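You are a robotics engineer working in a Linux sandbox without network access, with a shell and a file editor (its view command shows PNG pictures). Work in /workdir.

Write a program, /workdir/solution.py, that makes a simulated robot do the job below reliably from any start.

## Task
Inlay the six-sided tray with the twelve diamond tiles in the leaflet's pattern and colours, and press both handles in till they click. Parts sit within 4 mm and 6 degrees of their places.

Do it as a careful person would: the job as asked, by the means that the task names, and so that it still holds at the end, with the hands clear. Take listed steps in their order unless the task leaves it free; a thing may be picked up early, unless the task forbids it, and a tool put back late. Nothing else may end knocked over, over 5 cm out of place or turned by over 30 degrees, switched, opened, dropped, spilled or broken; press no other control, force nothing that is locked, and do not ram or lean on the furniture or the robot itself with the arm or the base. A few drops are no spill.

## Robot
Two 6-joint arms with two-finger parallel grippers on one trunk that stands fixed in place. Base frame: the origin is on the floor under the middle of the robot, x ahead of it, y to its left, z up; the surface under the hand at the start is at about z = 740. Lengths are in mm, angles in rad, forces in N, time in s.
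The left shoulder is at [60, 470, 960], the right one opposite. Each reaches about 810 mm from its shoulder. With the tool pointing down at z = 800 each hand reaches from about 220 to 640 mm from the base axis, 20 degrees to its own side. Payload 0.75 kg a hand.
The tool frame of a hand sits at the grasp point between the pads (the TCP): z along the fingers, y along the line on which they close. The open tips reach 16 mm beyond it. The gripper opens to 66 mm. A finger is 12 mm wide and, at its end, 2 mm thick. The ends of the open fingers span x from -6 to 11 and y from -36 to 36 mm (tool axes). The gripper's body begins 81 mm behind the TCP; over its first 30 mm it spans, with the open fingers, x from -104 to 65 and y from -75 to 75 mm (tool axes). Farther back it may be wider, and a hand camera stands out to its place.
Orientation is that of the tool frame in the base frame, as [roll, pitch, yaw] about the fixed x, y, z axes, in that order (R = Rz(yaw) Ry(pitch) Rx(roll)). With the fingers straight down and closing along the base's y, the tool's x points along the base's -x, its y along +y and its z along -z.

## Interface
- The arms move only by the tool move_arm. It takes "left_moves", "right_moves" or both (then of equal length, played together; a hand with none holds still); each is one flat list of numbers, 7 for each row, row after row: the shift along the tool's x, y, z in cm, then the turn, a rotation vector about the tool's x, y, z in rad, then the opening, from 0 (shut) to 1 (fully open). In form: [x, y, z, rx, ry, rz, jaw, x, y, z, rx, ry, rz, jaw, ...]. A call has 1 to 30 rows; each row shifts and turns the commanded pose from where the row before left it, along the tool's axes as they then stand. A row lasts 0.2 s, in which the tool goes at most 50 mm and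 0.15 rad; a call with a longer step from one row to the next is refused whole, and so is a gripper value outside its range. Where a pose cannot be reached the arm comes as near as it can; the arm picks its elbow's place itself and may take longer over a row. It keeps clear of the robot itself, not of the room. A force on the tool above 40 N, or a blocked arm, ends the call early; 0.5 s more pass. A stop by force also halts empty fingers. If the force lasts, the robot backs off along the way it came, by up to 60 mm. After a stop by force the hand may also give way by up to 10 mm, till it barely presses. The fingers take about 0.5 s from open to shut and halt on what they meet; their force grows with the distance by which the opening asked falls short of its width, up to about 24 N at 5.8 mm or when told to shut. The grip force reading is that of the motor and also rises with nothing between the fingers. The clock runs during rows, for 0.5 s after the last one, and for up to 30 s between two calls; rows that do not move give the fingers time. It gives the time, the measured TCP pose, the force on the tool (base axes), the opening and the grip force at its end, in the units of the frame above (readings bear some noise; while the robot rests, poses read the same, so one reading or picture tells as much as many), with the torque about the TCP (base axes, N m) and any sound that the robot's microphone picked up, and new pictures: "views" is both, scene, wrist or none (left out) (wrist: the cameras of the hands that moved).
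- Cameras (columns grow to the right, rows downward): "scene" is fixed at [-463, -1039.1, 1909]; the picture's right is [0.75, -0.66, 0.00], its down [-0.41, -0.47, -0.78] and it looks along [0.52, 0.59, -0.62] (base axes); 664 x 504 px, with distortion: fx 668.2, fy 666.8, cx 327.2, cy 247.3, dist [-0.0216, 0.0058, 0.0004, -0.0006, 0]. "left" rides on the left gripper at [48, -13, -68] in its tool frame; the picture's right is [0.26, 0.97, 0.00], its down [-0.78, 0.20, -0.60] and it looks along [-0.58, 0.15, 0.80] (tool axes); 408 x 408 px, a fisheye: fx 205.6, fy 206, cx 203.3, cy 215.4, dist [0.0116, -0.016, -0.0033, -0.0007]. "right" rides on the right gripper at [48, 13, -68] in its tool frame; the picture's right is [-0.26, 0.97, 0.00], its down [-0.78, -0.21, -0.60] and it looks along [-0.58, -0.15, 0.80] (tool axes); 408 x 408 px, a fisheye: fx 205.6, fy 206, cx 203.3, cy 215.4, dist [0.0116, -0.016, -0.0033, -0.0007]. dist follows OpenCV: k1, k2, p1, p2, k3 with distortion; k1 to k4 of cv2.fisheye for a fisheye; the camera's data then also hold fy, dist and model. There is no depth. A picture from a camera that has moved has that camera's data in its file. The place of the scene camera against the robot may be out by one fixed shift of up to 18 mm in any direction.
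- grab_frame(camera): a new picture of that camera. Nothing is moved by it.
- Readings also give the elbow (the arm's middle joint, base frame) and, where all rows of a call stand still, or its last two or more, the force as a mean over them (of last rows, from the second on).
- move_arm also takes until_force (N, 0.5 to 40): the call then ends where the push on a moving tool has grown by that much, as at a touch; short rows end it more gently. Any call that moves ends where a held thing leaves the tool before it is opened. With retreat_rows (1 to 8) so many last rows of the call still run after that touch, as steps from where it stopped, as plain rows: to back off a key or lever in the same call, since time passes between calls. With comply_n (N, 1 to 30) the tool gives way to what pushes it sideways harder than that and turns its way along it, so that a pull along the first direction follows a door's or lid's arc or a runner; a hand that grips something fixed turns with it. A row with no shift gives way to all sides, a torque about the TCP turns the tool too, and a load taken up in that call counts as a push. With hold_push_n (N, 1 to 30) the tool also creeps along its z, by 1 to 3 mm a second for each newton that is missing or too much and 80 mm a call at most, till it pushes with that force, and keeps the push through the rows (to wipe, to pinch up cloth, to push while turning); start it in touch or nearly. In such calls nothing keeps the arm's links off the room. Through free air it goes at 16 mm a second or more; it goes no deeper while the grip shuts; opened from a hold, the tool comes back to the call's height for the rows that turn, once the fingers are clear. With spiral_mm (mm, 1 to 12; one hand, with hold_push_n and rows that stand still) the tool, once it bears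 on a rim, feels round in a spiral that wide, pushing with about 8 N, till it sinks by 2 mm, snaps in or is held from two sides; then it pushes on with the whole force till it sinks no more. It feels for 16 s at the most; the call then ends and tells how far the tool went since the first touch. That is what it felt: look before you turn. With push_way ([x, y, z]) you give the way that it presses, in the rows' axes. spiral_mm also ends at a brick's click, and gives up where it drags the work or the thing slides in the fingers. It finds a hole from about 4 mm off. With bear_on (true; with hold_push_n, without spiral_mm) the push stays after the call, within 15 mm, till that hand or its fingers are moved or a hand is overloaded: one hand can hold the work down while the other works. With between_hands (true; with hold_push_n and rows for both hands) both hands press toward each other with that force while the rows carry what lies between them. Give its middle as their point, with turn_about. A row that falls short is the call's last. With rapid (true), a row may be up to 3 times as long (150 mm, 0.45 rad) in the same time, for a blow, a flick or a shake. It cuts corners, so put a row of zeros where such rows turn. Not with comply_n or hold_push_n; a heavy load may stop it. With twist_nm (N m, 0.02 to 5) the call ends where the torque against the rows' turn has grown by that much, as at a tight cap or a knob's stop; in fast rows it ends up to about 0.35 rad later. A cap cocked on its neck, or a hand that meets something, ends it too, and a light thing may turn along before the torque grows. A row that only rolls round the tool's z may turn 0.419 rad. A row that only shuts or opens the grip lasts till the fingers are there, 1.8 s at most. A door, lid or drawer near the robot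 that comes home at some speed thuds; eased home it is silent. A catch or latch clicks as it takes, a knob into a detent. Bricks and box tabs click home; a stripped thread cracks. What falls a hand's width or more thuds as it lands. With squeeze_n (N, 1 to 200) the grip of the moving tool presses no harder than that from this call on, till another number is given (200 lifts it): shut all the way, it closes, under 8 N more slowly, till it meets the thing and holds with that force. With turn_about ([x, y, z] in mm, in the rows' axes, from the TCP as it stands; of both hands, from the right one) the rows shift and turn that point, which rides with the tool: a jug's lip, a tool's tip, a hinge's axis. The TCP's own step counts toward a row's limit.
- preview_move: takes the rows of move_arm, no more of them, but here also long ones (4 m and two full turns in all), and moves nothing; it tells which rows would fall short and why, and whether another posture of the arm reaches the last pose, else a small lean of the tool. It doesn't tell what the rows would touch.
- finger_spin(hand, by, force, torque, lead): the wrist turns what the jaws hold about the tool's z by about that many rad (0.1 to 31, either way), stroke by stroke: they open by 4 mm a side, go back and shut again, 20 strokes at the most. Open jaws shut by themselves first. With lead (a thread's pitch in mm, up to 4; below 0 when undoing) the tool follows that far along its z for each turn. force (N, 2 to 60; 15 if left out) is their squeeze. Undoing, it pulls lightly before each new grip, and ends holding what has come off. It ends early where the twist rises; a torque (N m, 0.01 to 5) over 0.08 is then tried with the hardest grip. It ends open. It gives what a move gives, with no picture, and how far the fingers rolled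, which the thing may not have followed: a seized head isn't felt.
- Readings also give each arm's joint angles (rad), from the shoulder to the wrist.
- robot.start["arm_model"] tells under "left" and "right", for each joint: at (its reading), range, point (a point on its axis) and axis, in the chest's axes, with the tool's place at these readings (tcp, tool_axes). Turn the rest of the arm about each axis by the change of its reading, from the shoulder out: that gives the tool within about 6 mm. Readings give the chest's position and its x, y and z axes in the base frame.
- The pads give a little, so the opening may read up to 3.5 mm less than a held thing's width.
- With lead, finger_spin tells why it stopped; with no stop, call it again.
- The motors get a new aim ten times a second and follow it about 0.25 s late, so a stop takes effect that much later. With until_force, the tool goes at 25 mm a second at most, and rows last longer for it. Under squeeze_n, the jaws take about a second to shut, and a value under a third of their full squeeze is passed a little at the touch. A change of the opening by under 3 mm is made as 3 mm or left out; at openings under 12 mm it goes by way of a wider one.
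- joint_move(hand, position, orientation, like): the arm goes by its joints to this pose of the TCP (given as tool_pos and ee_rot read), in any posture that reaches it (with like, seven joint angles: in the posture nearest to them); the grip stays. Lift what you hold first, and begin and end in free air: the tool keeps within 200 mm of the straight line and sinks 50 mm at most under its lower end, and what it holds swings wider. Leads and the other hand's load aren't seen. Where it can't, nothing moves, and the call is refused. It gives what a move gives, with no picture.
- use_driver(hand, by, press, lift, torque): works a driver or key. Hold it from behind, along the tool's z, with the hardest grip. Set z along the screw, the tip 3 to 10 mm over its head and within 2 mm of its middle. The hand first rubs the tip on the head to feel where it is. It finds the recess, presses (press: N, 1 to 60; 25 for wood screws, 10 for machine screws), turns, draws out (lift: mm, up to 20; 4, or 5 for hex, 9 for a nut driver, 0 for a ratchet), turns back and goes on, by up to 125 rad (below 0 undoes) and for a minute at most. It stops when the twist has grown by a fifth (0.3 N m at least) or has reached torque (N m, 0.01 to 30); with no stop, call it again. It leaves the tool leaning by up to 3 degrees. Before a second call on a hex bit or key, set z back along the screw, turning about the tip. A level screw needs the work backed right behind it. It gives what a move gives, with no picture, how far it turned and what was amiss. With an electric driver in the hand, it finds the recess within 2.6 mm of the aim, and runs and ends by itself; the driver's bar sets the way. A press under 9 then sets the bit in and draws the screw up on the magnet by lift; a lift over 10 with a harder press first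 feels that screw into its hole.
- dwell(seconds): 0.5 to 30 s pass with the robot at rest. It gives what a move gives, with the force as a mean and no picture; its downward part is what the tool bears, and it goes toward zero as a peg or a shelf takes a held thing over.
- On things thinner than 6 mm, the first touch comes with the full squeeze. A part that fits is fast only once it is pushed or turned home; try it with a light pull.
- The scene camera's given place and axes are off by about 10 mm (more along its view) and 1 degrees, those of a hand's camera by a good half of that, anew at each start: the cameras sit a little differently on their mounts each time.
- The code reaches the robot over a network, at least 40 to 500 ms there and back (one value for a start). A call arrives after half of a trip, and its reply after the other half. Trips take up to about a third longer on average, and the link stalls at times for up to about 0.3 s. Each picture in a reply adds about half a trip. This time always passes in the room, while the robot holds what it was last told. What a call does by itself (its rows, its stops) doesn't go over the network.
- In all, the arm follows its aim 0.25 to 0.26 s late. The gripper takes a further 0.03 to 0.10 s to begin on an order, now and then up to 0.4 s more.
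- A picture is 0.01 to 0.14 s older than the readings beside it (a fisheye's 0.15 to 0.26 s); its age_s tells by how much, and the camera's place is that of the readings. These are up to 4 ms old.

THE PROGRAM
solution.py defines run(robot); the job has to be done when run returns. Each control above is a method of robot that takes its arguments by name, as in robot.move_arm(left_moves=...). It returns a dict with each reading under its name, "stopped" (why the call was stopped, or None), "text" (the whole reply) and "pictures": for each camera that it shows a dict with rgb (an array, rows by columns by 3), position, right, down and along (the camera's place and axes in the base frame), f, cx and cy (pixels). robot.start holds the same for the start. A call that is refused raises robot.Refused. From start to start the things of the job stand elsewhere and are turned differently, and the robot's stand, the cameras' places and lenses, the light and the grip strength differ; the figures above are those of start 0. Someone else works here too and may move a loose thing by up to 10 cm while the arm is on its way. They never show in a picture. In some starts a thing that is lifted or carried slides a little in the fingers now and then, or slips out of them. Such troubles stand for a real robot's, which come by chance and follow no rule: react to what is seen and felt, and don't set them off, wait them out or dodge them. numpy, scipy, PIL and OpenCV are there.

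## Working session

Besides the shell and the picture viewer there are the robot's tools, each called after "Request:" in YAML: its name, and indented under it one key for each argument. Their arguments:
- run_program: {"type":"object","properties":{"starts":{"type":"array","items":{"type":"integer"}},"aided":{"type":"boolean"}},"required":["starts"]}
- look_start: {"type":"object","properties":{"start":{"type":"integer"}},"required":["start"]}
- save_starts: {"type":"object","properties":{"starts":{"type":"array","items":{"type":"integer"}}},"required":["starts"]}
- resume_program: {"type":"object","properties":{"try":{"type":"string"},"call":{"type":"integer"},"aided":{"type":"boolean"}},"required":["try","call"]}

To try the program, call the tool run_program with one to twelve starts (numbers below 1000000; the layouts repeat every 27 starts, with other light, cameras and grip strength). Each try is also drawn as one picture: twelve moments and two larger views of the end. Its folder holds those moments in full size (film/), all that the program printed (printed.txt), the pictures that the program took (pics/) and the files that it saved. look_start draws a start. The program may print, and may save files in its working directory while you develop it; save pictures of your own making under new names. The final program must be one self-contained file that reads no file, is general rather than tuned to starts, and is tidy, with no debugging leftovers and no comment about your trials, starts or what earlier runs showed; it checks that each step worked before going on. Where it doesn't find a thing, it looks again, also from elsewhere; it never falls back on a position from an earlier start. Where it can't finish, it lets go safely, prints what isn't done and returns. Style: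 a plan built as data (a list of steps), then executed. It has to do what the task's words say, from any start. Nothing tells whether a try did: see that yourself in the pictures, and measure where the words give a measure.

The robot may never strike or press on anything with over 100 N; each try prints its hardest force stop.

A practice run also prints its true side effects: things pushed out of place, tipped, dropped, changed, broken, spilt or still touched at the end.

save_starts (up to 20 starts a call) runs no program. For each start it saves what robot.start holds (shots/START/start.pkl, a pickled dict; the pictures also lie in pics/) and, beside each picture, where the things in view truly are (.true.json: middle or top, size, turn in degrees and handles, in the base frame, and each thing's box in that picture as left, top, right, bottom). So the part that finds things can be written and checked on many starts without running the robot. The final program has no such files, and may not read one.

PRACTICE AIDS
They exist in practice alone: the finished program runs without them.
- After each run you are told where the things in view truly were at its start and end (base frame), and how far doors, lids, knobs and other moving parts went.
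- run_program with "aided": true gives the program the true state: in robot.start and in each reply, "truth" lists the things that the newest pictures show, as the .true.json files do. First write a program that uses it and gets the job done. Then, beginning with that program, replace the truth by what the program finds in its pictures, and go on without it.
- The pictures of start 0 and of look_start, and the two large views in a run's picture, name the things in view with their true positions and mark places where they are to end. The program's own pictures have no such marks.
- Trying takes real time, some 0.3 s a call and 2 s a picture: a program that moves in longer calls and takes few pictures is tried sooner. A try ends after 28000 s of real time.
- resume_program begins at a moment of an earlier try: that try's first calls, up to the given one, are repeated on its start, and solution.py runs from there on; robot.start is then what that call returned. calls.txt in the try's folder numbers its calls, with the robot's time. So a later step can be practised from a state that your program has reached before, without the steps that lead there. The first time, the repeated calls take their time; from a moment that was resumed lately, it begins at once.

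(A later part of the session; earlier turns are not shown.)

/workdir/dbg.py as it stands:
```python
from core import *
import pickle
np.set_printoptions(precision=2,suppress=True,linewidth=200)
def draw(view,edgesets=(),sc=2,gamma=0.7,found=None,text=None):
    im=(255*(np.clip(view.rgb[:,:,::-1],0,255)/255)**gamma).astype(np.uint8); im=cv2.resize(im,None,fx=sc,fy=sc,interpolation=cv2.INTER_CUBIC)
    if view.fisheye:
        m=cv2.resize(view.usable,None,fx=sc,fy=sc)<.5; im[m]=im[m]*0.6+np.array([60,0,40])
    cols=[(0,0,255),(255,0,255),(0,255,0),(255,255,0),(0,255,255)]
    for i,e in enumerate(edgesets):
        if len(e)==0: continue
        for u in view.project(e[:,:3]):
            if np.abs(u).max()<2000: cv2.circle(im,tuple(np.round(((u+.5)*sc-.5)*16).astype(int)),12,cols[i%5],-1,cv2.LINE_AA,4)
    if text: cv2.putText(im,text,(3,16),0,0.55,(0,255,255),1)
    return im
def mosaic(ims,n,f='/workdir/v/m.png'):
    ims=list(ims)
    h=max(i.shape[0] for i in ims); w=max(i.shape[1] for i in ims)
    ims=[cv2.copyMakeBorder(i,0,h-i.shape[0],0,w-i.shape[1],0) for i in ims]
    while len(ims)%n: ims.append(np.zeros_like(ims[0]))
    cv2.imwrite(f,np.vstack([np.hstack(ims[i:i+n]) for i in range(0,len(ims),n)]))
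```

```bash
cd /workdir && cat src/f_find.py src/i_job.py src/h_plan.py
```

```text
# ---------------------------------------------------------------- finding things


def fit_mount(arm, views):
    """Finds where the camera sits on the hand from the dark outline of the open fingers."""
    nominal, edges = CAMERA_MOUNT[arm.hand], finger_edges(views[0].width)
    for view in views:
        view.T, view.usable = nominal, view.lit
    light = cv2.GaussianBlur(np.log(np.mean([view.rgb.mean(2) for view in views], 0) + 10), (0, 0), 1.5)
    shifts = np.array(list(itertools.product(np.arange(-18, 18.1, 1.5), repeat=3)))
    outside, inside = (view.sample(view.project(edges[::3, POINT] + way * edges[::3, OUT] + shifts[:, None]), light)
                       for way in (2.0, -1.0))
    best = shifts[np.argsort(-np.minimum(outside - inside, 0.9).sum(1))[:4]]
    fit = max((fit_edges(views, edges, np.eye(4), spread(8, 0.7), (5, 3, 2, 2), start=pose(shift)) for shift in best),
              key=lambda f: f.met)
    arm.mount = inv(fit.T) @ nominal
    for view in views:
        arm.frame(view)
    return fit


def grid_in(outline, step):
    """Points spread over a convex outline."""
    low, high = outline.min(0), outline.max(0)
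    points = np.array(list(itertools.product(*(np.arange(a + (b - a) % step / 2, b, step) for a, b in zip(low, high)))))
    return points[(at_height(points, 0.5) @ prism(outline, 0, 1)[:, :3].T + prism(outline, 0, 1)[:, 3]).max(1) < 0]


def ring_of(outline, count):
    return np.vstack([np.linspace(a, b, count, endpoint=False) for a, b in zip(outline, np.roll(outline, -1, 0))])


def best_views(views, place, count):
    """The views that show the surroundings of a place best."""
    around = place + at_height(grid_in(hexagon(50), 20), 0)
    merit = [view.sees(view.project(around)).mean() ** 2 / np.linalg.norm(view.T[:3, 3] - place) for view in views]
    return [views[k] for k in np.argsort(merit)[::-1][:count] if merit[k] > 0]


TRAY_RIM = at_height(np.vstack([ring_of(hexagon(106), 8)]
                               + [grid_in(rectangle(-50, 50, s * 117, s * 133), 12) for s in (1, -1)]), RIM_TOP)
TRAY_IN = np.vstack([TRAY_RIM, at_height(ring_of(hexagon(60), 3), RIM_TOP)])
TRAY_OUT = at_height(np.array([p for p in ring_of(hexagon(124), 9) if abs(p[1]) < 120]
                              + [(x, s * 147) for x in range(-50, 51, 12) for s in (1, -1)]), RIM_TOP / 2)


def spot_tray(view, centre, half):
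    """The tray's rough pose by its dark wood, and how well it matches (0 to 1)."""
    def rate(poses):
        return (agreement([view], "walnut", carried(poses, TRAY_IN))
                - agreement([view], "walnut", carried(poses, TRAY_OUT))) / 2
    places = seeds([view], "walnut", centre + RIM_TOP * UP, half, 55, 0.15, 120, 3) + [centre + RIM_TOP * UP]
    return search(rate, [pose(p - RIM_TOP * UP) for p in places], (25, 25, 3, 1, 1, 5), 400, 12)


def fit_tray(rig, view, solids, starts=None):
    """Fits the tray in a view, from as many starts as the doubt about it calls for."""
    tray, doubt = rig.tray, rig.sighting(view)[1]
    wide = math.sqrt(doubt[0, 0] + doubt[1, 1])
    pixels = 3 * wide * view.focal[0] / np.linalg.norm(view.T[:3, 3] - tray[:3, 3])
    reaches = [r for r in (10, 6) if r < 1.6 * pixels] + [4, 2.5, 2]
    starts = starts or [tray] + [shifted(tray, wide * rot_z(k * 60 * DEG)[0]) for k in range(6) if wide > 4]

    def hiding(T):
        return [placed(solid, T) for solid in TRAY_SOLIDS] + [placed(solid, T @ inv(tray)) for solid in solids]
    return max((fit_edges([view], TRAY_EDGES, tray, np.linalg.inv(doubt), reaches, hiding, start=start)
                for start in starts), key=lambda fit: fit.met)


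def read_leaflet(views, board):
    """The leaflet's pose, the colour that it gives the tiles of each lie, and how well that matches."""
    spots = at_height(np.vstack([ring_of(TILE_CORNERS * 0.6, 1), [[0, 0]]]), 0)
    points = [drawn(np.vstack([apply(slot_pose(slot), spots) for slot in SLOTS if lie_of(slot) == lie])) for lie in LIES]
    schemes = list(itertools.permutations(COLOURS))

    def rate_schemes(poses):
        shown = {colour: [agreement(views, colour, carried(poses, p)) for p in points] for colour in ("blue", "green")}
        return np.array([sum(3 * shown[colour][scheme.index(colour)] - sum(shown[colour]) for colour in shown)
                         for scheme in schemes]) / (8 * len(views))
    starts = np.array([flat_pose(board[0, 3] + x, board[1, 3] + y, TABLE_TOP, yaw * DEG)
                       for x in range(240, 420, 9) for y in range(-240, 241, 6) for yaw in range(-21, 22, 7)])
    starts = starts[np.argsort(-rate_schemes(starts).max(0))[:30]]
    T, rating = search(lambda poses: rate_schemes(poses).max(0), starts, (5, 4, 1, 0, 0, 4), 300, 8)
    return T, dict(zip(LIES, schemes[rate_schemes(T[None]).argmax()])), rating


# The hand's pose in the thing's frame, the jaws' widths shut and open, a cost, and whether it serves to fit the thing.
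Grip = namedtuple("Grip", "T width opening cost fitting", defaults=[True])


def grip_pose(R, point, way, depth):
    """The hand with axes R whose fingertips' foremost corner lies this deep along way, beyond the point."""
    tips = point + way * (depth - TIP_HALF * abs(R[:, 0] @ way))
    return pose(tips - TIP * R[:, 2], R)


class Thing:
    """A loose part. One that lies in the tray keeps its pose in the tray's frame."""

    def __init__(self, rig, stuff, T):
        self.rig, self.stuff, self.home, self.in_tray = rig, stuff, None, False
        self.T = T

    @property
    def T(self):
        return self.rig.tray @ self.kept if self.in_tray else self.kept

    @T.setter
    def T(self, T):
        local = inv(self.rig.tray) @ T
        self.in_tray = np.linalg.norm(local[:2, 3]) < LUG_OUT
        self.kept = local if self.in_tray else T

    @property
    def place(self):
        return self.T[:3, 3]

    def trusts(self, fit):
        return fit.share >= self.LEAST_SHARE and fit.met >= self.LEAST_MET

    def rests(self, relief):
        return lambda poses: relief.rested(poses, self.POINTS, self.RADII)


class Tile(Thing):
    POINTS, RADII = at_height(np.vstack([ring_of(TILE_CORNERS, 14), grid_in(TILE_CORNERS, 8)]), -TILE_THICK), 0.0
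    INSIDE = at_height(np.vstack([ring_of(TILE_CORNERS * 0.85, 6), ring_of(TILE_CORNERS * 0.45, 2)]), 0)
    OUTSIDE = at_height(ring_of(TILE_CORNERS * 1.22, 8), -3)
    LYING, LEAST_SHARE, LEAST_MET, SEEDS = raised(np.eye(4), TILE_THICK), 0.78, 34, (12, 0.3, 55)
    GRIPS = [Grip(grip_pose(tool_axes(heading * DEG, lean * DEG), along * rot_z(heading * DEG)[:, 0], -UP, 5.5 + abs(lean) / 30),
                  TILE_WIDTH, opening, 0.3 * (lean / 30) ** 2 + 0.1 * (lean < 0) + abs(along) / 20 + (60 - opening) / 20)
             for heading in (30, -30, 150, 210) for lean in range(-20, 36, 5) for along in (0, 8, -8) for opening in (60, 54)]

    def __str__(self):
        return f"{self.stuff} tile"

    def parts(self):
        return [apply(self.T, np.vstack([at_height(TILE_CORNERS, z) for z in (0, -TILE_THICK)]))]

    def faces(self):
        return np.split(self.parts()[0], 2)

    def solids(self):
        return [placed(TILE_SOLID, self.T)]

    def match(self, views, poses):
        return (agreement(views, self.stuff, carried(poses, self.INSIDE))
                - agreement(views, self.stuff, carried(poses, self.OUTSIDE))) / (2 * len(views))

    def judge(self, view, edges, inner, outer):
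        """Takes a step for the tile's edge if what lies inside it is like the face farther in."""
        face = view.project(edges[:, POINT] - 5 * edges[:, OUT])[:, None]
        gap = np.log(view.sample(inner) + 12) - np.log(view.sample(face) + 12)
        light = gap.mean(2)
        unlike = (light / 0.3) ** 2 + ((gap - light[..., None]) ** 2).sum(2) / 0.14 ** 2
        return np.exp(-0.5 * unlike * view.sees(face)) * (0.75 + 0.25 * view.sample(inner, view.evidence(self.stuff)))

    def fit(self, view, T, info, reaches=(6, 4, 2.5, 2), solids=()):
        return fit_edges([view], TILE_EDGES, T, info, reaches, solids, self.judge)

    def guesses(self, views, place, relief):
        """Poses near a place that suit the colours in the views: lying flat first, then leaning."""
        def rate(poses):
            return self.match(views, poses)
        flat = [pose(place, rot_z(yaw * DEG)) for yaw in range(0, 180, 15)]
        yield search(rate, flat, (9, 9, 0, 0, 0, 10), 200, 8, self.rests(relief))[0]
        for way in range(0, 360, 60):
            tilt = rot(25 * DEG * rot_z(way * DEG)[0])
            leaning = [pose(place, tilt @ T[:3, :3]) for T in flat]
            yield search(rate, leaning, (8, 8, 0, 6, 6, 10), 200, 8, self.rests(relief))[0]


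def handle_grips():
    grips = []
    for turn, lean, back in itertools.product(range(-130, 131, 10), range(-20, 41, 10), (0, math.pi)):
        R = rot_x(turn * DEG) @ tool_axes(back, lean * DEG)
        for depth in (3.5, 5.5, 10.0):
            shallow = max(0.0, 6 - depth + TIP_HALF * math.sin(abs(lean) * DEG))
            if shallow < 4:
                grips.append(Grip(grip_pose(R, np.zeros(3), rot_x(turn * DEG) @ -UP, depth), 12.0, 24,
                                  0.3 * (lean / 30) ** 2 + 0.1 * shallow, abs(turn) >= 40))
    for turn, side, x, back in itertools.product(range(60, 171, 10), (1, -1), (HOLE_X, -HOLE_X), (1, -1)):
        R = rot_x(side * turn * DEG) @ tool_axes(back * math.pi / 2, 0)
        if turn <= 120:
            T = grip_pose(R, np.array([x, 0, -16.5 - (90 - turn) / 12]), rot_x(side * math.pi / 2) @ -UP, 5.0)
            grips.append(Grip(T, 2 * POST_RADIUS, 22, 0.6 + 0.3 * ((turn - 90) / 30) ** 2, False))
        else:
            grips.append(Grip(grip_pose(R, np.array([x, 0, -28.5]), R[:, 2], 5.0), 2 * COLLAR_RADIUS, 26, 2.0, False))
    return grips


class Handle(Thing):
    BALLS = np.array([(x, 0, 0, BAR_RADIUS + 0.4) for x in np.linspace(-46, 46, 24)] + [
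        (x, 0, -z, radius) for x in (-HOLE_X, HOLE_X) for z, radius in
        [(z, POST_RADIUS) for z in range(6, 25, 4)] + [(28, COLLAR_RADIUS), (33, PEG_RADIUS), (36, PEG_RADIUS)]])
    POINTS, RADII = BALLS[:, :3], BALLS[:, 3]
    SPINES = [(np.c_[np.linspace(-49, 49, 13), np.zeros((13, 2))], 0, BAR_RADIUS, 0.22),
              (np.array([(x, 0, -z) for x in (-HOLE_X, HOLE_X) for z in (11, 17, 23)]), 2, POST_RADIUS, 0.16),
              (np.array([(x, 0, -28.5) for x in (-HOLE_X, HOLE_X)]), 2, COLLAR_RADIUS, 0.07)]
    BEYOND = np.array([(s * (BAR_HALF + d), 0, 0) for s in (1, -1) for d in (3.5, 5)])
    LYING, LEAST_SHARE, LEAST_MET, SEEDS = pose((0, 0, 6.2), rot_x(91.5 * DEG)), 0.52, 50, (18, 0.05, 90)
    GRIPS = handle_grips()

    def __str__(self):
        return "handle"

    def parts(self):
        return [apply(self.T, part[::3]) for part in HANDLE_PARTS]

    def faces(self):
        return [at_height(hexagon(r * 0.95), r) + p for p, r in zip(apply(self.T, self.POINTS), self.RADII)]

    def solids(self):
        return [placed(prism(rectangle(-BAR_HALF, BAR_HALF, -BAR_RADIUS, BAR_RADIUS), -BAR_RADIUS, BAR_RADIUS), self.T)] + [
            placed(prism(hexagon(COLLAR_RADIUS) + [x, 0], -COLLAR_DEPTH, 0), self.T) for x in (-HOLE_X, HOLE_X)]

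    def match(self, views, poses):
        """How well each pose puts brass on the handle's rods and none beside them."""
        total = -0.1 * agreement(views, "brass", carried(poses, self.BEYOND))
        for view, (spine, axis, radius, weight) in itertools.product(views, self.SPINES):
            middle = carried(poses, spine)
            across = unit(np.cross(poses[:, None, :3, axis], middle - view.T[:3, 3]))
            for sign, reach in ((1, radius - 1.8), (-1, radius + 2.5)):
                total += sign * weight * agreement([view], "brass", np.hstack([middle + reach * across, middle - reach * across]))
        return total / len(views)

    @staticmethod
    def judge(view, edges, inner, outer):
        brass = view.evidence("brass")
        is_peg = edges[:, EDGE, None] >= FIRST_PEG
        return np.where(is_peg, 0.8, 0.6 + 0.4 * view.sample(inner, brass)) * (0.6 - 0.4 * view.sample(outer, brass))

    def fit(self, view, T, info, reaches=(6, 4, 2.5, 2), solids=()):
        return fit_edges([view], handle_edges, T, info, reaches, solids, self.judge)

    def guesses(self, views, place, relief):
        """The poses near a place that suit the colours in the views best, standing, leaning or lying."""
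        def rate(poses):
            return self.match(views, poses)
        found = [search(rate, [pose(place, rot_z(yaw * DEG) @ rot_x(roll * DEG)) for yaw in range(first, first + 180, 12)],
                        (16, 16, 0, 2, 2, 8), 300, 7, self.rests(relief)) for roll in (0, 60, 90, 125) for first in (-45, 135)]
        found = [search(rate, [T], (3, 3, 4, 6, 6, 3), 200, 9) for T, _ in sorted(found, key=lambda f: -f[1])[:3]]
        return [T for T, rating in sorted(found, key=lambda f: -f[1]) if rating > max(f[1] for f in found) - 0.04]


# ---------------------------------------------------------------- the work


class Job(Bench):
    """The skills of the job."""

    def pick(self, carry):
        """Takes up a thing; tells False if it lay otherwise than the carry was planned for."""
        thing, arm, grip, planned = carry.thing, carry.arm, carry.grip, carry.thing.T
        arm.jaw = JAW_OPEN
        self.travel(arm, backed(planned @ grip.T, 65))
        if not self.refind(thing, self.look(arm)):
            if not self.study(thing, thing.place):
                raise Lost(f"a {thing} has gone from its place")
            return False
        if np.greater(apart(thing.T, planned), (8, 6)).any():
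            return False
        arm.jaw = grip.opening
        arm.go(backed(thing.T @ grip.T, 22), 20)
        seen = thing.T
        if not self.refind(thing, self.look(arm)) or np.greater(apart(thing.T, seen), (6, 6)).any():
            self.back_off(arm)
            return False
        arm.go(backed(thing.T @ grip.T, 8), 10)
        gap = self.relief(thing).clearance((thing.T @ grip.T)[None], hand_parts(grip.opening))[0]
        arm.go(raised(thing.T @ grip.T, np.clip(0.5 - gap, 0, 2)), 6, free=False)
        if gap < 2 and isinstance(thing, Handle):
            arm.set_jaw(grip.width + 3)
            arm.press(2)
        width = arm.set_jaw(0)
        if not grip.width - 4.5 < width < grip.width + 2.5:
            arm.set_jaw(max(grip.opening, width + 6))
            self.back_off(arm)
            return False
        arm.load, arm.grip, thing.home = thing, inv(thing.T) @ arm.tool(), None
        arm.go(raised(arm.tool(), 45), 12)
        return True

    def back_off(self, arm, distance=45):
        arm.go(backed(arm.tool(), distance), 15)

    def let_go(self, arm):
        arm.load.T = arm.tool() @ inv(arm.grip)
        arm.load = None
        arm.set_jaw(arm.reading("width") + 9)

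    def put_down(self, carry):
        """Lays the held thing on the board."""
        arm, thing = carry.arm, carry.thing
        self.travel(arm, raised(carry.goal @ carry.grip.T, 35))
        self.look(arm)
        T = carry.goal @ arm.grip
        if apart(arm.grip, carry.grip.T)[1] > 12 or joint_room(arm.solver()(T)) < 0.02:
            T = carry.goal @ carry.grip.T
        parts = hand_parts(arm.reading("width")) + [(apply(inv(arm.grip), thing.POINTS), 0, np.max(thing.RADII) - 0.5)]
        T = raised(T, -self.relief().clearance(T[None], parts)[0])
        arm.go(raised(T, 8), 12)
        arm.go(T, 6, free=False)
        self.let_go(arm)
        self.back_off(arm)

    def fetch(self, things, goal):
        """Gets one of the things into a hand that can bring it to the goal, by way of the board if need be."""
        for _ in range(8):
            ways = [Ways(self, thing, goal) for thing in things]
            carry = cheapest(way.direct() for way in ways)
            relay = cheapest(way.relay() for way in ways) if carry is None else None
            if carry is None and relay is None:
                raise Trouble(f"no {things[0]} can be brought to its place")
            if self.pick(carry or relay):
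                if carry:
                    return carry
                self.put_down(relay)
        raise Trouble(f"no {things[0]} could be taken up")

    def lay_tile(self, slot):
        colour = self.scheme[lie_of(slot)]
        tiles = [thing for thing in self.things if thing.stuff == colour and thing.home is None]
        carry = self.fetch(tiles, raised(self.rig.tray @ slot_pose(slot), 8))
        arm, tile = carry.arm, carry.thing
        entry, _ = easiest_entry(slot, [thing.kept for thing in self.lying() if isinstance(thing, Tile) and thing.in_tray])
        turned = inv(self.rig.tray) @ carry.goal

        def hand_at(local, height):
            return raised(self.rig.tray @ twin_near(local, turned), height) @ arm.grip
        self.travel(arm, hand_at(entry, 45))
        for height in (20, 15):
            if not self.look(arm).has_tray:
                raise Trouble("the tray cannot be made out")
            arm.go(hand_at(entry, height), 10)
        height = 0.8 - apply(arm.grip, np.vstack(both_fingers(FINGER_END, TILE_WIDTH)))[:, 2].min()
        miss = arm.go(hand_at(entry, height), 5, free=False)
        final = slot_pose(slot, 1.6)
        if apart(final, entry)[0] > 1.2:
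            arm.go(hand_at(final, height), 5, free=False)
        self.let_go(arm)
        tile.T = self.rig.tray @ twin_near(final, turned)
        self.back_off(arm, 40)
        arm.set_jaw(JAW_OPEN)
        view = self.look(arm)
        if not self.refind(tile, view):
            raise Trouble("the tile cannot be made out in the tray")
        tile.home = slot


# ---------------------------------------------------------------- choosing grips

Carry = namedtuple("Carry", "cost thing arm grip goal")


def strain(arm, poses):
    """A cost for having the hand at each pose, which grows toward the end of the arm's reach."""
    room = joint_room(arm.solver()(poses))
    return np.where(room > LEAST_ROOM, 0.03 / np.maximum(room, LEAST_ROOM), np.inf)


def grip_costs(arm, grips, T, relief):
    """What each grip costs an arm on a thing at this pose; infinite where the hand cannot get there."""
    poses = T @ np.array([grip.T for grip in grips])
    costs = np.maximum(strain(arm, poses), strain(arm, pose(35 * UP) @ poses)) + 0.2 * (1 + poses[:, 2, 2])
    openings = np.array([grip.opening for grip in grips])
    for opening in set(openings):
        chosen = np.isfinite(costs) & (openings == opening)
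        if chosen.any():
            gap = relief.clearance(poses[chosen], hand_parts(opening)) + 5 * np.abs(poses[chosen, 2, 1])
            costs[chosen] += np.where(gap > 0, 0.1 * np.exp(-gap), np.inf)
    return costs


class Ways:
    """The ways in which either arm can take a thing where it lies, and bring it to a goal."""

    def __init__(self, bench, thing, goal):
        self.bench, self.thing, self.relief = bench, thing, bench.relief(thing)
        own = np.array([grip.cost for grip in thing.GRIPS])
        self.goals = [] if goal is None else twins(goal)
        T = thing.rests(self.relief)(thing.T[None])[0]
        T = T if apart(T, thing.T)[0] < 4 else thing.T
        self.take = {arm: own + grip_costs(arm, thing.GRIPS, T, self.relief) for arm in bench.arms}
        own = np.where([grip.fitting for grip in thing.GRIPS], own, np.inf)
        self.bring = {(arm, k): own + 2 * grip_costs(arm, thing.GRIPS, T, self.relief)
                      for arm in bench.arms for k, T in enumerate(self.goals)}

    def direct(self):
        """The best carry straight to the goal, if there is one."""
        carries = []
        for (arm, k), bring in self.bring.items():
            costs = self.take[arm] + bring
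            carries.append(Carry(costs.min(), self.thing, arm, self.thing.GRIPS[costs.argmin()], self.goals[k]))
        return cheapest(carries)

    def free_spots(self):
        """Poses in which the thing could lie on the bare board with room around it."""
        spots = np.array([self.bench.board @ flat_pose(x, y, 0, yaw * DEG) @ self.thing.LYING
                          for x in range(-140, 141, 20) for y in range(-380, 381, 20) for yaw in range(0, 360, 15)])
        points = carried(spots, self.thing.POINTS[::2])
        return spots[(self.relief.height(points, 14) == BOARD_TOP).all(1) & (self.relief.height(points) == BOARD_TOP).all(1)]

    def options_at(self, spots, costs):
        """For each spot the cheapest of the grips that have these costs (by arm): its cost, arm and grip."""
        bare, grips, table, options = Relief([]), self.thing.GRIPS, [], []
        for arm, cost in costs:
            fitting = [k for k in np.argsort(cost) if np.isfinite(cost[k])][:150]
            for k, flip in itertools.product(fitting, twins(np.eye(4))):
                held = flip @ grips[k].T
                if len([o for o in options if o[0] is arm]) < 60 and bare.clearance(
                        raised(self.thing.LYING @ held, TABLE_TOP)[None], hand_parts(grips[k].opening))[0] > 0:
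                    table.append(cost[k] + strain(arm, spots @ held))
                    options.append((arm, grips[k], flip))
        if not options:
            return np.full(len(spots), np.inf), []
        return np.min(table, 0), [options[k] for k in np.argmin(table, 0)]

    def relay(self):
        """The best carry to a spot on the board from which the goal can be reached, if there is one."""
        spots = self.free_spots()
        if not len(spots):
            return None
        costs, first = self.options_at(spots, self.take.items())
        hops = [first]
        if len(self.goals):
            onward, second = self.options_at(spots, [(arm, cost) for (arm, _), cost in self.bring.items()])
            costs, hops = costs + onward, [first, second]
        costs = costs + np.linalg.norm(spots[:, :2, 3] - self.thing.place[:2], axis=1) / 4000
        for k in np.argsort(costs)[:min(400, np.isfinite(costs).sum())]:
            if all(self.relief.clearance((spots[k] @ flip @ grip.T)[None], hand_parts(grip.opening + 4))[0] > -0.7
                   for _, grip, flip in (hop[k] for hop in hops)):
                arm, grip, flip = first[k]
                return Carry(costs[k], self.thing, arm, grip, spots[k] @ flip)
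        return None


def cheapest(carries):
    return min((carry for carry in carries if carry and np.isfinite(carry.cost)), key=lambda c: c.cost, default=None)


def outline_of(T):
    return apply(T, at_height(TILE_CORNERS, 0))[:, :2]


def easiest_entry(slot, neighbours):
    """The pose near a slot at which a tile has most room between the rim and these poses of tiles."""
    aim = slot_pose(slot, 0.0 if is_outer(slot) else 1.2)
    shifts = np.array(list(itertools.product(np.arange(-4, 4.1, 0.25), repeat=2)))
    own = outline_of(aim)
    corners = own + shifts[:, None]
    room = RIM_IN - (corners @ side_normals(hexagon(RIM_IN)).T).max((1, 2))
    for other in map(outline_of, neighbours):
        normals = np.vstack([side_normals(own), side_normals(other)])
        room = np.minimum(room, ((other @ normals.T).min(0) - (corners @ normals.T).max(1)).max(1))
    best = np.argmax(np.minimum(room, 2.2) - 0.1 * np.linalg.norm(shifts, axis=1))
    return shifted(aim, [*shifts[best], 0]), room[best]
```

```bash
cd /workdir && cat src/g_bench.py dev.py; sed -n 265,290p src/c_shapes.py
```

```text
# ---------------------------------------------------------------- the work place

BOARD_GUESS = np.array([520.0, 25.0, BOARD_TOP])
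LEAST_ROOM = 0.08                   # joint room that a planned pose has to leave


class Lost(Trouble):
    """A thing is not where it was last seen."""


def backed(T, distance):
    """The hand drawn back as nearly upward as the plane of its fingers allows."""
    return shifted(T, distance * unit(UP - T[2, 1] * T[:3, 1]))


class Bench:
    """What is known of the board and the things on it, and the means to look at them."""

    def __init__(self, robot):
        self.rig = Rig(robot)
        self.arms, self.things = self.rig.arms, []
        self.board = self.leaflet = self.scheme = None

    def lying(self, *without):
        """The things that no hand holds."""
        return [thing for thing in self.things if thing not in without + tuple(arm.load for arm in self.arms)]

    def relief(self, *without):
        faces = [face for thing in self.lying(*without) for face in thing.faces()]
        faces += [] if self.board is None else fixture_faces(self.board, self.rig.tray)
        return Relief(faces + ([] if self.leaflet is None else leaflet_faces(self.leaflet)))

    def solids_near(self, place, reach, *without):
        return [solid for thing in self.lying(*without) if np.linalg.norm(thing.place - place) < reach
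                for solid in thing.solids()]

    def arm_near(self, place):
        return min(self.arms, key=lambda arm: np.linalg.norm(place - shoulder(arm.hand)))

    # ---- getting about

    def park_pose(self, arm):
        return pose((340, 470 * arm.side, 980), tool_axes(0, 0))

    def park(self, arm):
        if apart(arm.tool(), self.park_pose(arm))[0] > 60:
            self.travel(arm, self.park_pose(arm))

    def travel(self, arm, goal):
        """Takes a hand to a pose in free air by the lowest way that is clear; the other hand gives room."""
        other, = [a for a in self.arms if a is not arm]
        if np.linalg.norm(goal[:2, 3] - other.tool()[:2, 3]) < 420 and apart(goal, self.park_pose(arm))[0] > 1:
            self.park(other)
        relief, parts, start = self.relief(), hand_parts(max(arm.jaw, arm.reading("width"))), arm.tool()
        if arm.load:
            parts.append((apply(inv(arm.grip), arm.load.POINTS), 10, np.max(arm.load.RADII)))
        parts, solve = [(points, 10, below) for points, _, below in parts], arm.solver()
        for level in (0, 830, 860, 900, 950, 1000):
            first, last = (raised(T, max(0, level - T[2, 3])) for T in (start, goal))
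            if min(joint_room(solve(first)), joint_room(solve(last))) < -0.01:
                continue
            way = np.array([arm.tool(q) for q in arm.path_between(solve(first), solve(last), 15)])
            if relief.clearance(way, parts).min() > 8:
                break
        else:
            first, last = self.park_pose(arm), raised(goal, 30)
            arm.go(raised(start, 30), 20)
        for T in [T for T, end in ((first, start), (last, goal)) if apart(T, end)[0] > 1] + [goal]:
            arm.go(T, 40)

    def viewpoint(self, arm, point, distance, aside=0.0, heading=None):
        """A pose from which the hand's camera sees a point from about this far, clear of the fingers."""
        solve, relief = arm.solver(), self.relief()
        radial = math.atan2(*(point - shoulder(arm.hand))[1::-1])
        for farther, lean in itertools.product((1, 1.25, 1.6, 2), (0, 10, 20, 30, 38)):
            R = tool_axes(radial if heading is None else heading, lean * DEG)
            T = pose(point - R @ (arm.mount[:3, 3] + farther * distance * unit([-0.2, aside, 1])), R)
            if joint_room(solve(T)) > LEAST_ROOM and relief.clearance(T[None], hand_parts(JAW_OPEN))[0] > 20:
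                return T
        raise Trouble("there is no place to look from")

    # ---- looking

    def look(self, arm):
        """A picture, from which the grip on a held thing and the arm's errors are brought up to date."""
        view = arm.look()
        if arm.load:
            self.check_grip(view)
            self.mask(view)
        view.has_tray = self.calibrate(view)
        self.mask(view)
        return view

    def look_at(self, arm, point, distance, aside=0.0, heading=None):
        arm.jaw = JAW_OPEN
        self.travel(arm, self.viewpoint(arm, point, distance, aside, heading))
        return self.look(arm)

    def mask(self, view):
        arm = view.arm
        if arm.load:
            arm.load.T = arm.tool() @ inv(arm.grip)
            for part in arm.load.parts():
                view.cover(part)

    def calibrate(self, view, starts=None):
        """Learns from the tray, if the view shows enough of it, where the hand is against it."""
        tray = self.rig.tray
        solids = self.solids_near(tray[:3, 3], 200)
        if np.linalg.norm(view.T[:3, 3] - tray[:3, 3]) > 450:
            return False
        if len(shown_edges(view, moved_edges(TRAY_EDGES, tray), solids)) < 60:
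            return False
        view.fit = fit = fit_tray(self.rig, view, solids, starts)
        if fit.share < 0.55 or fit.met < 50:
            return False
        self.rig.learn_from(view, fit)
        return True

    def check_grip(self, view):
        """Measures how the held thing lies in the fingers."""
        arm = view.arm
        thing, tool = arm.load, arm.tool()
        if arm.reading("width") < min(grip.width for grip in thing.GRIPS) - 5:
            raise Trouble(f"the {thing} has slipped out of the fingers")
        expected, info = tool @ inv(arm.grip), spread((4, 1, 3), (6, 6, 3), tool)
        fit = thing.fit(view, expected, info, (8, 5, 3, 2, 2))
        if not thing.trusts(fit):
            guess, _ = search(lambda poses: thing.match([view], poses), [expected], (5, 5, 5, 9, 9, 9), 400, 12)
            fit = max(fit, thing.fit(view, guess, spread(3, 5)), key=lambda f: f.met)
        if not thing.trusts(fit):
            raise Trouble(f"the {thing} cannot be made out in the fingers")
        arm.grip = inv(fit.T) @ tool

    def find_tray(self, arm):
        """Looks at the tray from close by, wherever it may have got to."""
        for distance, heading in ((230, -60), (260, -35), (300, -15)):
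            self.travel(arm, self.viewpoint(arm, apply(self.rig.tray, [0, 40 * arm.side, 15]), distance,
                                            heading=heading * arm.side * DEG))
            view = arm.look()
            T, _ = spot_tray(view, self.rig.tray[:3, 3], (120, 120))
            if self.calibrate(view, [T, self.rig.tray]) and view.fit.share > 0.65:
                return view
        raise Trouble("the tray was not found")

    def get_ready(self):
        """Measures the cameras and the arms, finds the tray and reads the leaflet."""
        rig, spots = self.rig, []
        for arm in sorted(self.arms, key=lambda arm: -abs(arm.tool()[1, 3])):
            arm.sync(arm.solver()(self.park_pose(arm)))
        outlook = {arm: pose((430, 150 * arm.side, 1000), tool_axes(-30 * arm.side * DEG, 10 * DEG)) for arm in self.arms}
        for arm in self.arms:
            views = [arm.look()]
            for T in (shifted(outlook[arm], (-20, 130 * arm.side, 0)), outlook[arm]):
                self.travel(arm, T)
                views.append(arm.look())
            if fit_mount(arm, views).share < 0.6:
                raise Trouble(f"the {arm.hand} hand's fingers cannot be made out")
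            arm.tint = board_tint(views)
            spots.append(spot_tray(views[-1], BOARD_GUESS, (220, 270)))
        T, _ = max(spots, key=lambda spot: spot[1])
        rig.state[:3] = [T[0, 3], T[1, 3], wrap(yaw_of(T), math.pi)]
        rig.unsettle_tray(20, 3)
        views = []
        for arm in self.arms[::-1]:
            self.find_tray(arm)
            self.travel(arm, outlook[arm])
            views.append(self.look(arm))
        self.board = rig.tray @ pose((-TRAY_ON_BOARD, 0, 0))
        self.leaflet, self.scheme, rating = read_leaflet(views, self.board)
        if rating < 0.15:
            raise Trouble("the leaflet could not be read")

    # ---- finding the loose things

    def locate(self, thing, views, place):
        """The best fit, in the first view, of a thing that lies somewhere near a place."""
        best, solids = None, self.solids_near(place, 130, thing)
        for T in thing.guesses(views, place, self.relief(thing)):
            fit = thing.fit(views[0], T, spread(3, 4), solids=solids)
            best = fit if best is None or fit.merit > best.merit else best
            if thing.trusts(best) and best.share > 0.93:
                break
        return best

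    def accept(self, thing, view, fit):
        """Gives a thing its fitted pose; one that lies flat on the board also tells how the hand stands."""
        T = fit.T = twin_near(fit.T, thing.T)
        for lying in twins(thing.LYING):
            level = flat_pose(T[0, 3], T[1, 3], BOARD_TOP, yaw_of(T @ inv(lying))) @ lying
            if (apart(level, T)[1] < 5 and (self.relief(thing).height(apply(level, thing.POINTS), 2) == BOARD_TOP).all()
                    and self.rig.learn_level(view, fit, level)):
                break
        thing.T = fit.T

    def refind(self, thing, view):
        """Fits a thing near its known pose; tells whether it was there."""
        fit = thing.fit(view, thing.T, spread(4, 4), (9, 6, 4, 2.5, 2), self.solids_near(thing.place, 130, thing))
        if thing.trusts(fit):
            self.accept(thing, view, fit)
        return thing.trusts(fit)

    def places_of(self, thing, views, centre, half):
        """Where the views show a thing's stuff that belongs to no other known thing."""
        others = [other for other in self.lying(thing) if other.stuff == thing.stuff or isinstance(thing, Tile)]
        for view in views:
            view.arm.frame_mask(view)
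            view.cover(hull_points(np.vstack(leaflet_faces(self.leaflet)), 7))
            for part in [part for other in others for part in other.parts()]:
                view.cover(part, grow=2)
        places = seeds(views, thing.stuff, np.r_[centre[:2], BOARD_TOP + 10], half, *thing.SEEDS)
        for view in views:
            view.arm.frame_mask(view)
        return places

    def study(self, thing, place, earlier=()):
        """Looks closely from two sides at a place; tells whether the thing was found about there."""
        arm = self.arm_near(place)
        views = [self.look_at(arm, place, 175, aside) for aside in (0.45, -0.45)][::-1]
        for seed in self.places_of(thing, views, place, (130, 130))[:3]:
            near = best_views(views, seed, 2)
            fit = self.locate(thing, near + best_views(earlier, seed, 2), seed)
            if fit and thing.trusts(fit):
                thing.T = fit.T
                self.accept(thing, near[0], fit) if near[0] is views[0] else None
                return True
        return False

    def survey(self):
        """Finds every loose thing afresh, and looks from further places while one is missing."""
        self.things = [thing for thing in self.things if thing.home is not None]
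        wanted = [Tile(self.rig, colour, self.board) for colour in COLOURS for _ in range(4)]
        wanted += [Handle(self.rig, "brass", self.board) for _ in range(2)]
        for thing in self.things:
            wanted.remove(next(other for other in wanted if other.stuff == thing.stuff))
        views = []
        for outlooks in ([(-40, 290, 310), (150, 310, 290), (0, 60, 290)],
                         [(-110, 200, 210), (-110, 400, 210), (40, 420, 210), (190, 400, 210), (120, 220, 210), (0, 50, 200)]):
            for arm in self.arms:
                views += [self.look_at(arm, apply(self.board, [x, y * arm.side, 5]), distance, heading=0.0)
                          for x, y, distance in outlooks]
            for closely in (False, True):
                tried = []
                for thing in list(wanted):
                    if (closely or isinstance(thing, Tile)) and self.seek(thing, views, closely, tried):
                        self.things.append(thing)
                        wanted.remove(thing)
            if not wanted:
                return
        raise Trouble("not found: " + ", ".join(map(str, wanted)))

    def seek(self, thing, views, closely, tried):
        """Finds one more thing of a kind: a flat tile in the survey's views, others by a closer look."""
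        for place in self.places_of(thing, views, self.board[:3, 3], (270, 530)):
            if any(stuff == thing.stuff and np.linalg.norm(place - p) < 30 for stuff, p in tried):
                continue
            if closely and self.study(thing, place, views):
                return True
            near = best_views(views, place, 2)
            if not closely and near:
                T = next(thing.guesses(near, place, self.relief()))
                fit = thing.fit(near[0], T, spread((4, 4, 2), (1, 1, 6)), solids=self.solids_near(place, 130))
                inside = np.abs(apply(inv(self.board), fit.T[:3, 3]))[:2] < np.array(BOARD_HALF) - 10
                if thing.trusts(fit) and fit.share > 0.88 and inside.all():
                    thing.T = flat_pose(*fit.T[:2, 3], T[2, 3], yaw_of(fit.T))
                    return True
            tried.append((thing.stuff, place))
        return False
"""dev harness: traces calls, saves views"""
import sys,os,pickle,time,traceback,functools,types
import core
from core import *
import dbg
LOG=None; ST=dict(n=0,views=[],job=None,truth={})
def log(*a):
    global LOG
    if LOG is None: LOG=open('log.txt','w')
    j=ST['job']; print(f"{j.rig.now['clock']:.0f}" if j else '',*a,file=LOG,flush=True)
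def fp(T): return f"({T[0,3]:.1f},{T[1,3]:.1f},{T[2,3]:.1f} y{yaw_of(T)/DEG:.1f} t{math.acos(min(1,abs(T[2,2])))/DEG:.1f})"
def fmt(x):
    if isinstance(x,Thing): return f"{x.stuff}{fp(x.T)}"
    if isinstance(x,Arm): return x.hand[0].upper()
    if isinstance(x,Carry):
        H=x.thing.T@x.grip.T; return f"<{x.cost:.2f} {fmt(x.thing)} {fmt(x.arm)} w{x.grip.width:.0f}/{x.grip.opening} c{x.grip.cost:.2f} tool-tilt{math.acos(-H[2,2])/DEG:.0f} ->{fp(x.goal)}>"
    if isinstance(x,Fit): return f"fit{fp(x.T)} {x.met}/{x.sought}"
    if isinstance(x,View): return f"view{getattr(x,'n','')}"
    if isinstance(x,np.ndarray): return fp(x) if x.shape==(4,4) else str(np.round(x,1).tolist()) if x.size<10 else 'arr'
    if isinstance(x,(list,tuple)): return '['+' '.join(fmt(y) for y in x[:6])+']'
    if isinstance(x,(float,np.floating)): return f'{x:.2f}'
    if isinstance(x,(Bench,Rig,Ways,Relief,dict)): return ''
    return str(x)
DEPTH=[0]
def trace(owner,name,enter=False,args=True):
    f=getattr(owner,name)
    @functools.wraps(f)
    def g(*a,**k):
        s=' '.join(fmt(x) for x in a) if args else ''
        if enter: log(' '*DEPTH[0]+'>',name,s)
        DEPTH[0]+=1; t=time.process_time()
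        try: r=f(*a,**k)
        except Exception as e:
            DEPTH[0]-=1; log(' '*DEPTH[0]+'!',name,repr(e)); raise
        DEPTH[0]-=1; t=time.process_time()-t
        if not enter or r is not None: log(' '*DEPTH[0]+'<',name,'' if enter else s,'=',fmt(r),f'[{t:.1f}s]' if t>1 else '')
        return r
    setattr(owner,name,g)
def install(verbose=True):
    look=Arm.look
    def look2(self):
        v=look(self); v.n=ST['n']; ST['n']+=1; v.truth=self.rig.now.get('truth'); v.drawn=[]; ST['views'].append(v); return v
    Arm.look=look2
    fe=core.fit_edges
    def fe2(views,edges,T,info,reaches,solids=(),judge=None,start=None):
        f=fe(views,edges,T,info,reaches,solids,judge,start); v=views[0]
        if hasattr(v,'drawn'):
            rows=edges(apply(inv(f.T),v.T[:3,3])) if callable(edges) else edges
            rows=shown_edges(v,moved_edges(rows,f.T),solids(f.T) if callable(solids) else solids)
            v.drawn.append((v.project(rows[:,:3]) if len(rows) else np.zeros((0,2)),f.met,f.sought,'tray' if edges is TRAY_EDGES else 'thing'))
        return f
    core.fit_edges=fe2
    init=Bench.__init__
    def init2(self,robot): init(self,robot); ST['job']=self
    Bench.__init__=init2
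    call=Rig.call
    def call2(self,name,**k):
        r=call(self,name,**k)
        if r.get('stopped'): log('STOP',r['stopped'])
        for l in r.get('text','').split('\n'):
            if any(w in l.lower() for w in('click','thud','sound','heard','crack')): log('SOUND',l[:200])
        return r
    Rig.call=call2
    cg=Bench.check_grip
    def cg2(self,view):
        g=view.arm.grip; cg(self,view); d=offset(inv(view.arm.grip),inv(g)); log(' '*DEPTH[0]+' grip',fmt(view),'shift(tool)',d[:3].round(1),'turn',(d[3:]/DEG).round(1),[x[1:3] for x in view.drawn],'w',view.width)
    Bench.check_grip=cg2
    lf=Rig.learn_from
    def lf2(self,view,fit):
        d=offset(fit.T,self.tray); log(' '*DEPTH[0]+' tray',fmt(view),fit.met,fit.sought,d[:3].round(1),(d[3:]/DEG).round(2)); lf(self,view,fit)
    Rig.learn_from=lf2
    rf=Bench.refind
    def rf2(self,thing,view):
        T=thing.T; r=rf(self,thing,view); d=offset(thing.T,T); log(' '*DEPTH[0]+' refind',fmt(view),fmt(thing),r,view.drawn[-1][1:3],d[:3].round(1),(d[3:]/DEG).round(1)); return r
    Bench.refind=rf2
    go=Arm.go
    def go2(self,T,pace=30.0,free=True):
        m=go(self,T,pace,free)
        if pace<=10 or not free: log(' '*DEPTH[0]+' go',fmt(self),fp(T),'miss',m[:3].round(1),(m[3:]/DEG).round(1),'F',self.reading('wrist_force'))
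        return m
    Arm.go=go2
    pr=Arm.press
    def pr2(self,force,*a,**k):
        T=self.tool(); t=self.rig.now['clock']; r=pr(self,force,*a,**k); d=offset(self.tool(),T)
        log(' '*DEPTH[0]+' press',force,k,f"{r['clock']-t:.1f}s went",d[:3].round(1),(d[3:]/DEG).round(1),'F',self.reading('wrist_force'),'w',self.reading('width'),[l for l in r['text'].split('\n') if not l.startswith(('clock','left_','right_','chest','left joints','right joints'))]); return r
    Arm.press=pr2
    for n in('get_ready','survey','study','find_tray','pick','put_down','lay_tile','fetch'): trace(Job if n in Job.__dict__ else Bench,n,True,n!='fetch')
    for o,n in((Arm,'set_jaw'),): trace(o,n)
    for o,n in((core,'fit_mount'),(core,'read_leaflet'),(core,'spot_tray'),(Ways,'relay'),(Bench,'locate'),(core,'easiest_entry')): trace(o,n,args=False)
def finish():
    out=[]
    for v in ST['views']:
        out.append(dict(n=v.n,rgb=v.rgb.astype(np.uint8),T=v.T,focal=v.focal,centre=v.centre,dist=v.dist,usable=np.packbits(v.usable>0),hand=v.arm.hand,tint=v.arm.tint,mount=v.arm.mount,width=v.width,q=v.q,drawn=v.drawn,truth=v.truth))
    pickle.dump(out,open('views.pkl','wb'))
    j=ST['job']
    for t in j.things:
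        if isinstance(t,Tile) and t.home is not None:
            d=offset(twin_near(t.kept,slot_pose(t.home)),slot_pose(t.home)); r=rot_z(-t.home*DEG)@d[:3]; log('FINAL',t.home,t.stuff,'out,side,z',r.round(1),(d[3:]/DEG).round(1))
def truth(j,name='handle'):
    r=j.rig.robot.grab_frame(camera='scene'); T=r.get('truth') or []
    if isinstance(T,dict): T=T.get('things',[])
    log('TRUTH',[(x['name'][:9],x['centre'],x['yaw'],x['tilt']) for x in T if name in x['name'] or 'tray' in x['name']])
def wrapped(body):
    def run(robot):
        install()
        try: body(robot)
        except Exception: log(traceback.format_exc()); print(traceback.format_exc()[-600:])
        finally: finish()
    return run
    on_tray, outer, inner = [at_height(hexagon(RIM_OUT), FLOOR)], hexagon(RIM_OUT), hexagon(RIM_IN)
    for k in range(6):
        foot = LUG_OUT if k % 3 == 1 else RIM_OUT
        on_tray += [at_height(np.array([inner[k - 1], outer[k - 1], outer[k], inner[k]]), RIM_TOP),
                    at_height(rectangle(foot, foot + 13, -36, 36), 12) @ rot_z((30 + 60 * k) * DEG).T]
    for s in (1, -1):
        on_tray.append(at_height(rectangle(-LUG_HALF, LUG_HALF, s * RIM_OUT, s * LUG_OUT), LUG_TOP))
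        on_board.append(at_height(rectangle(121, 149, s * 280, s * 380), 12))
    return [apply(board, face) for face in on_board] + [apply(tray, face) for face in on_tray]


class Relief:
    """The height of whatever stands on the table, millimetre by millimetre."""
    CORNER, SIZE = np.array([100, -850]), np.array([1100, 1700])

    def __init__(self, faces):
        self.layers = {0: np.full(self.SIZE, TABLE_TOP, np.float32)}
        for face in faces:
            outline = face[:, :2] - self.CORNER
            low, high = (np.clip(ends, 0, self.SIZE - 1).astype(int) for ends in (outline.min(0), outline.max(0) + 2))
            if (high > low).all():
                mask = np.zeros(high - low, np.uint8)
                cv2.fillConvexPoly(mask, np.round((outline - low)[:, ::-1]).astype(np.int32), 1)
                a, b, c = np.linalg.lstsq(np.c_[outline - low, np.ones(len(face))], face[:, 2], rcond=None)[0]
                rows, cols = np.indices(mask.shape)
                patch = self.layers[0][low[0]:high[0], low[1]:high[1]]
```

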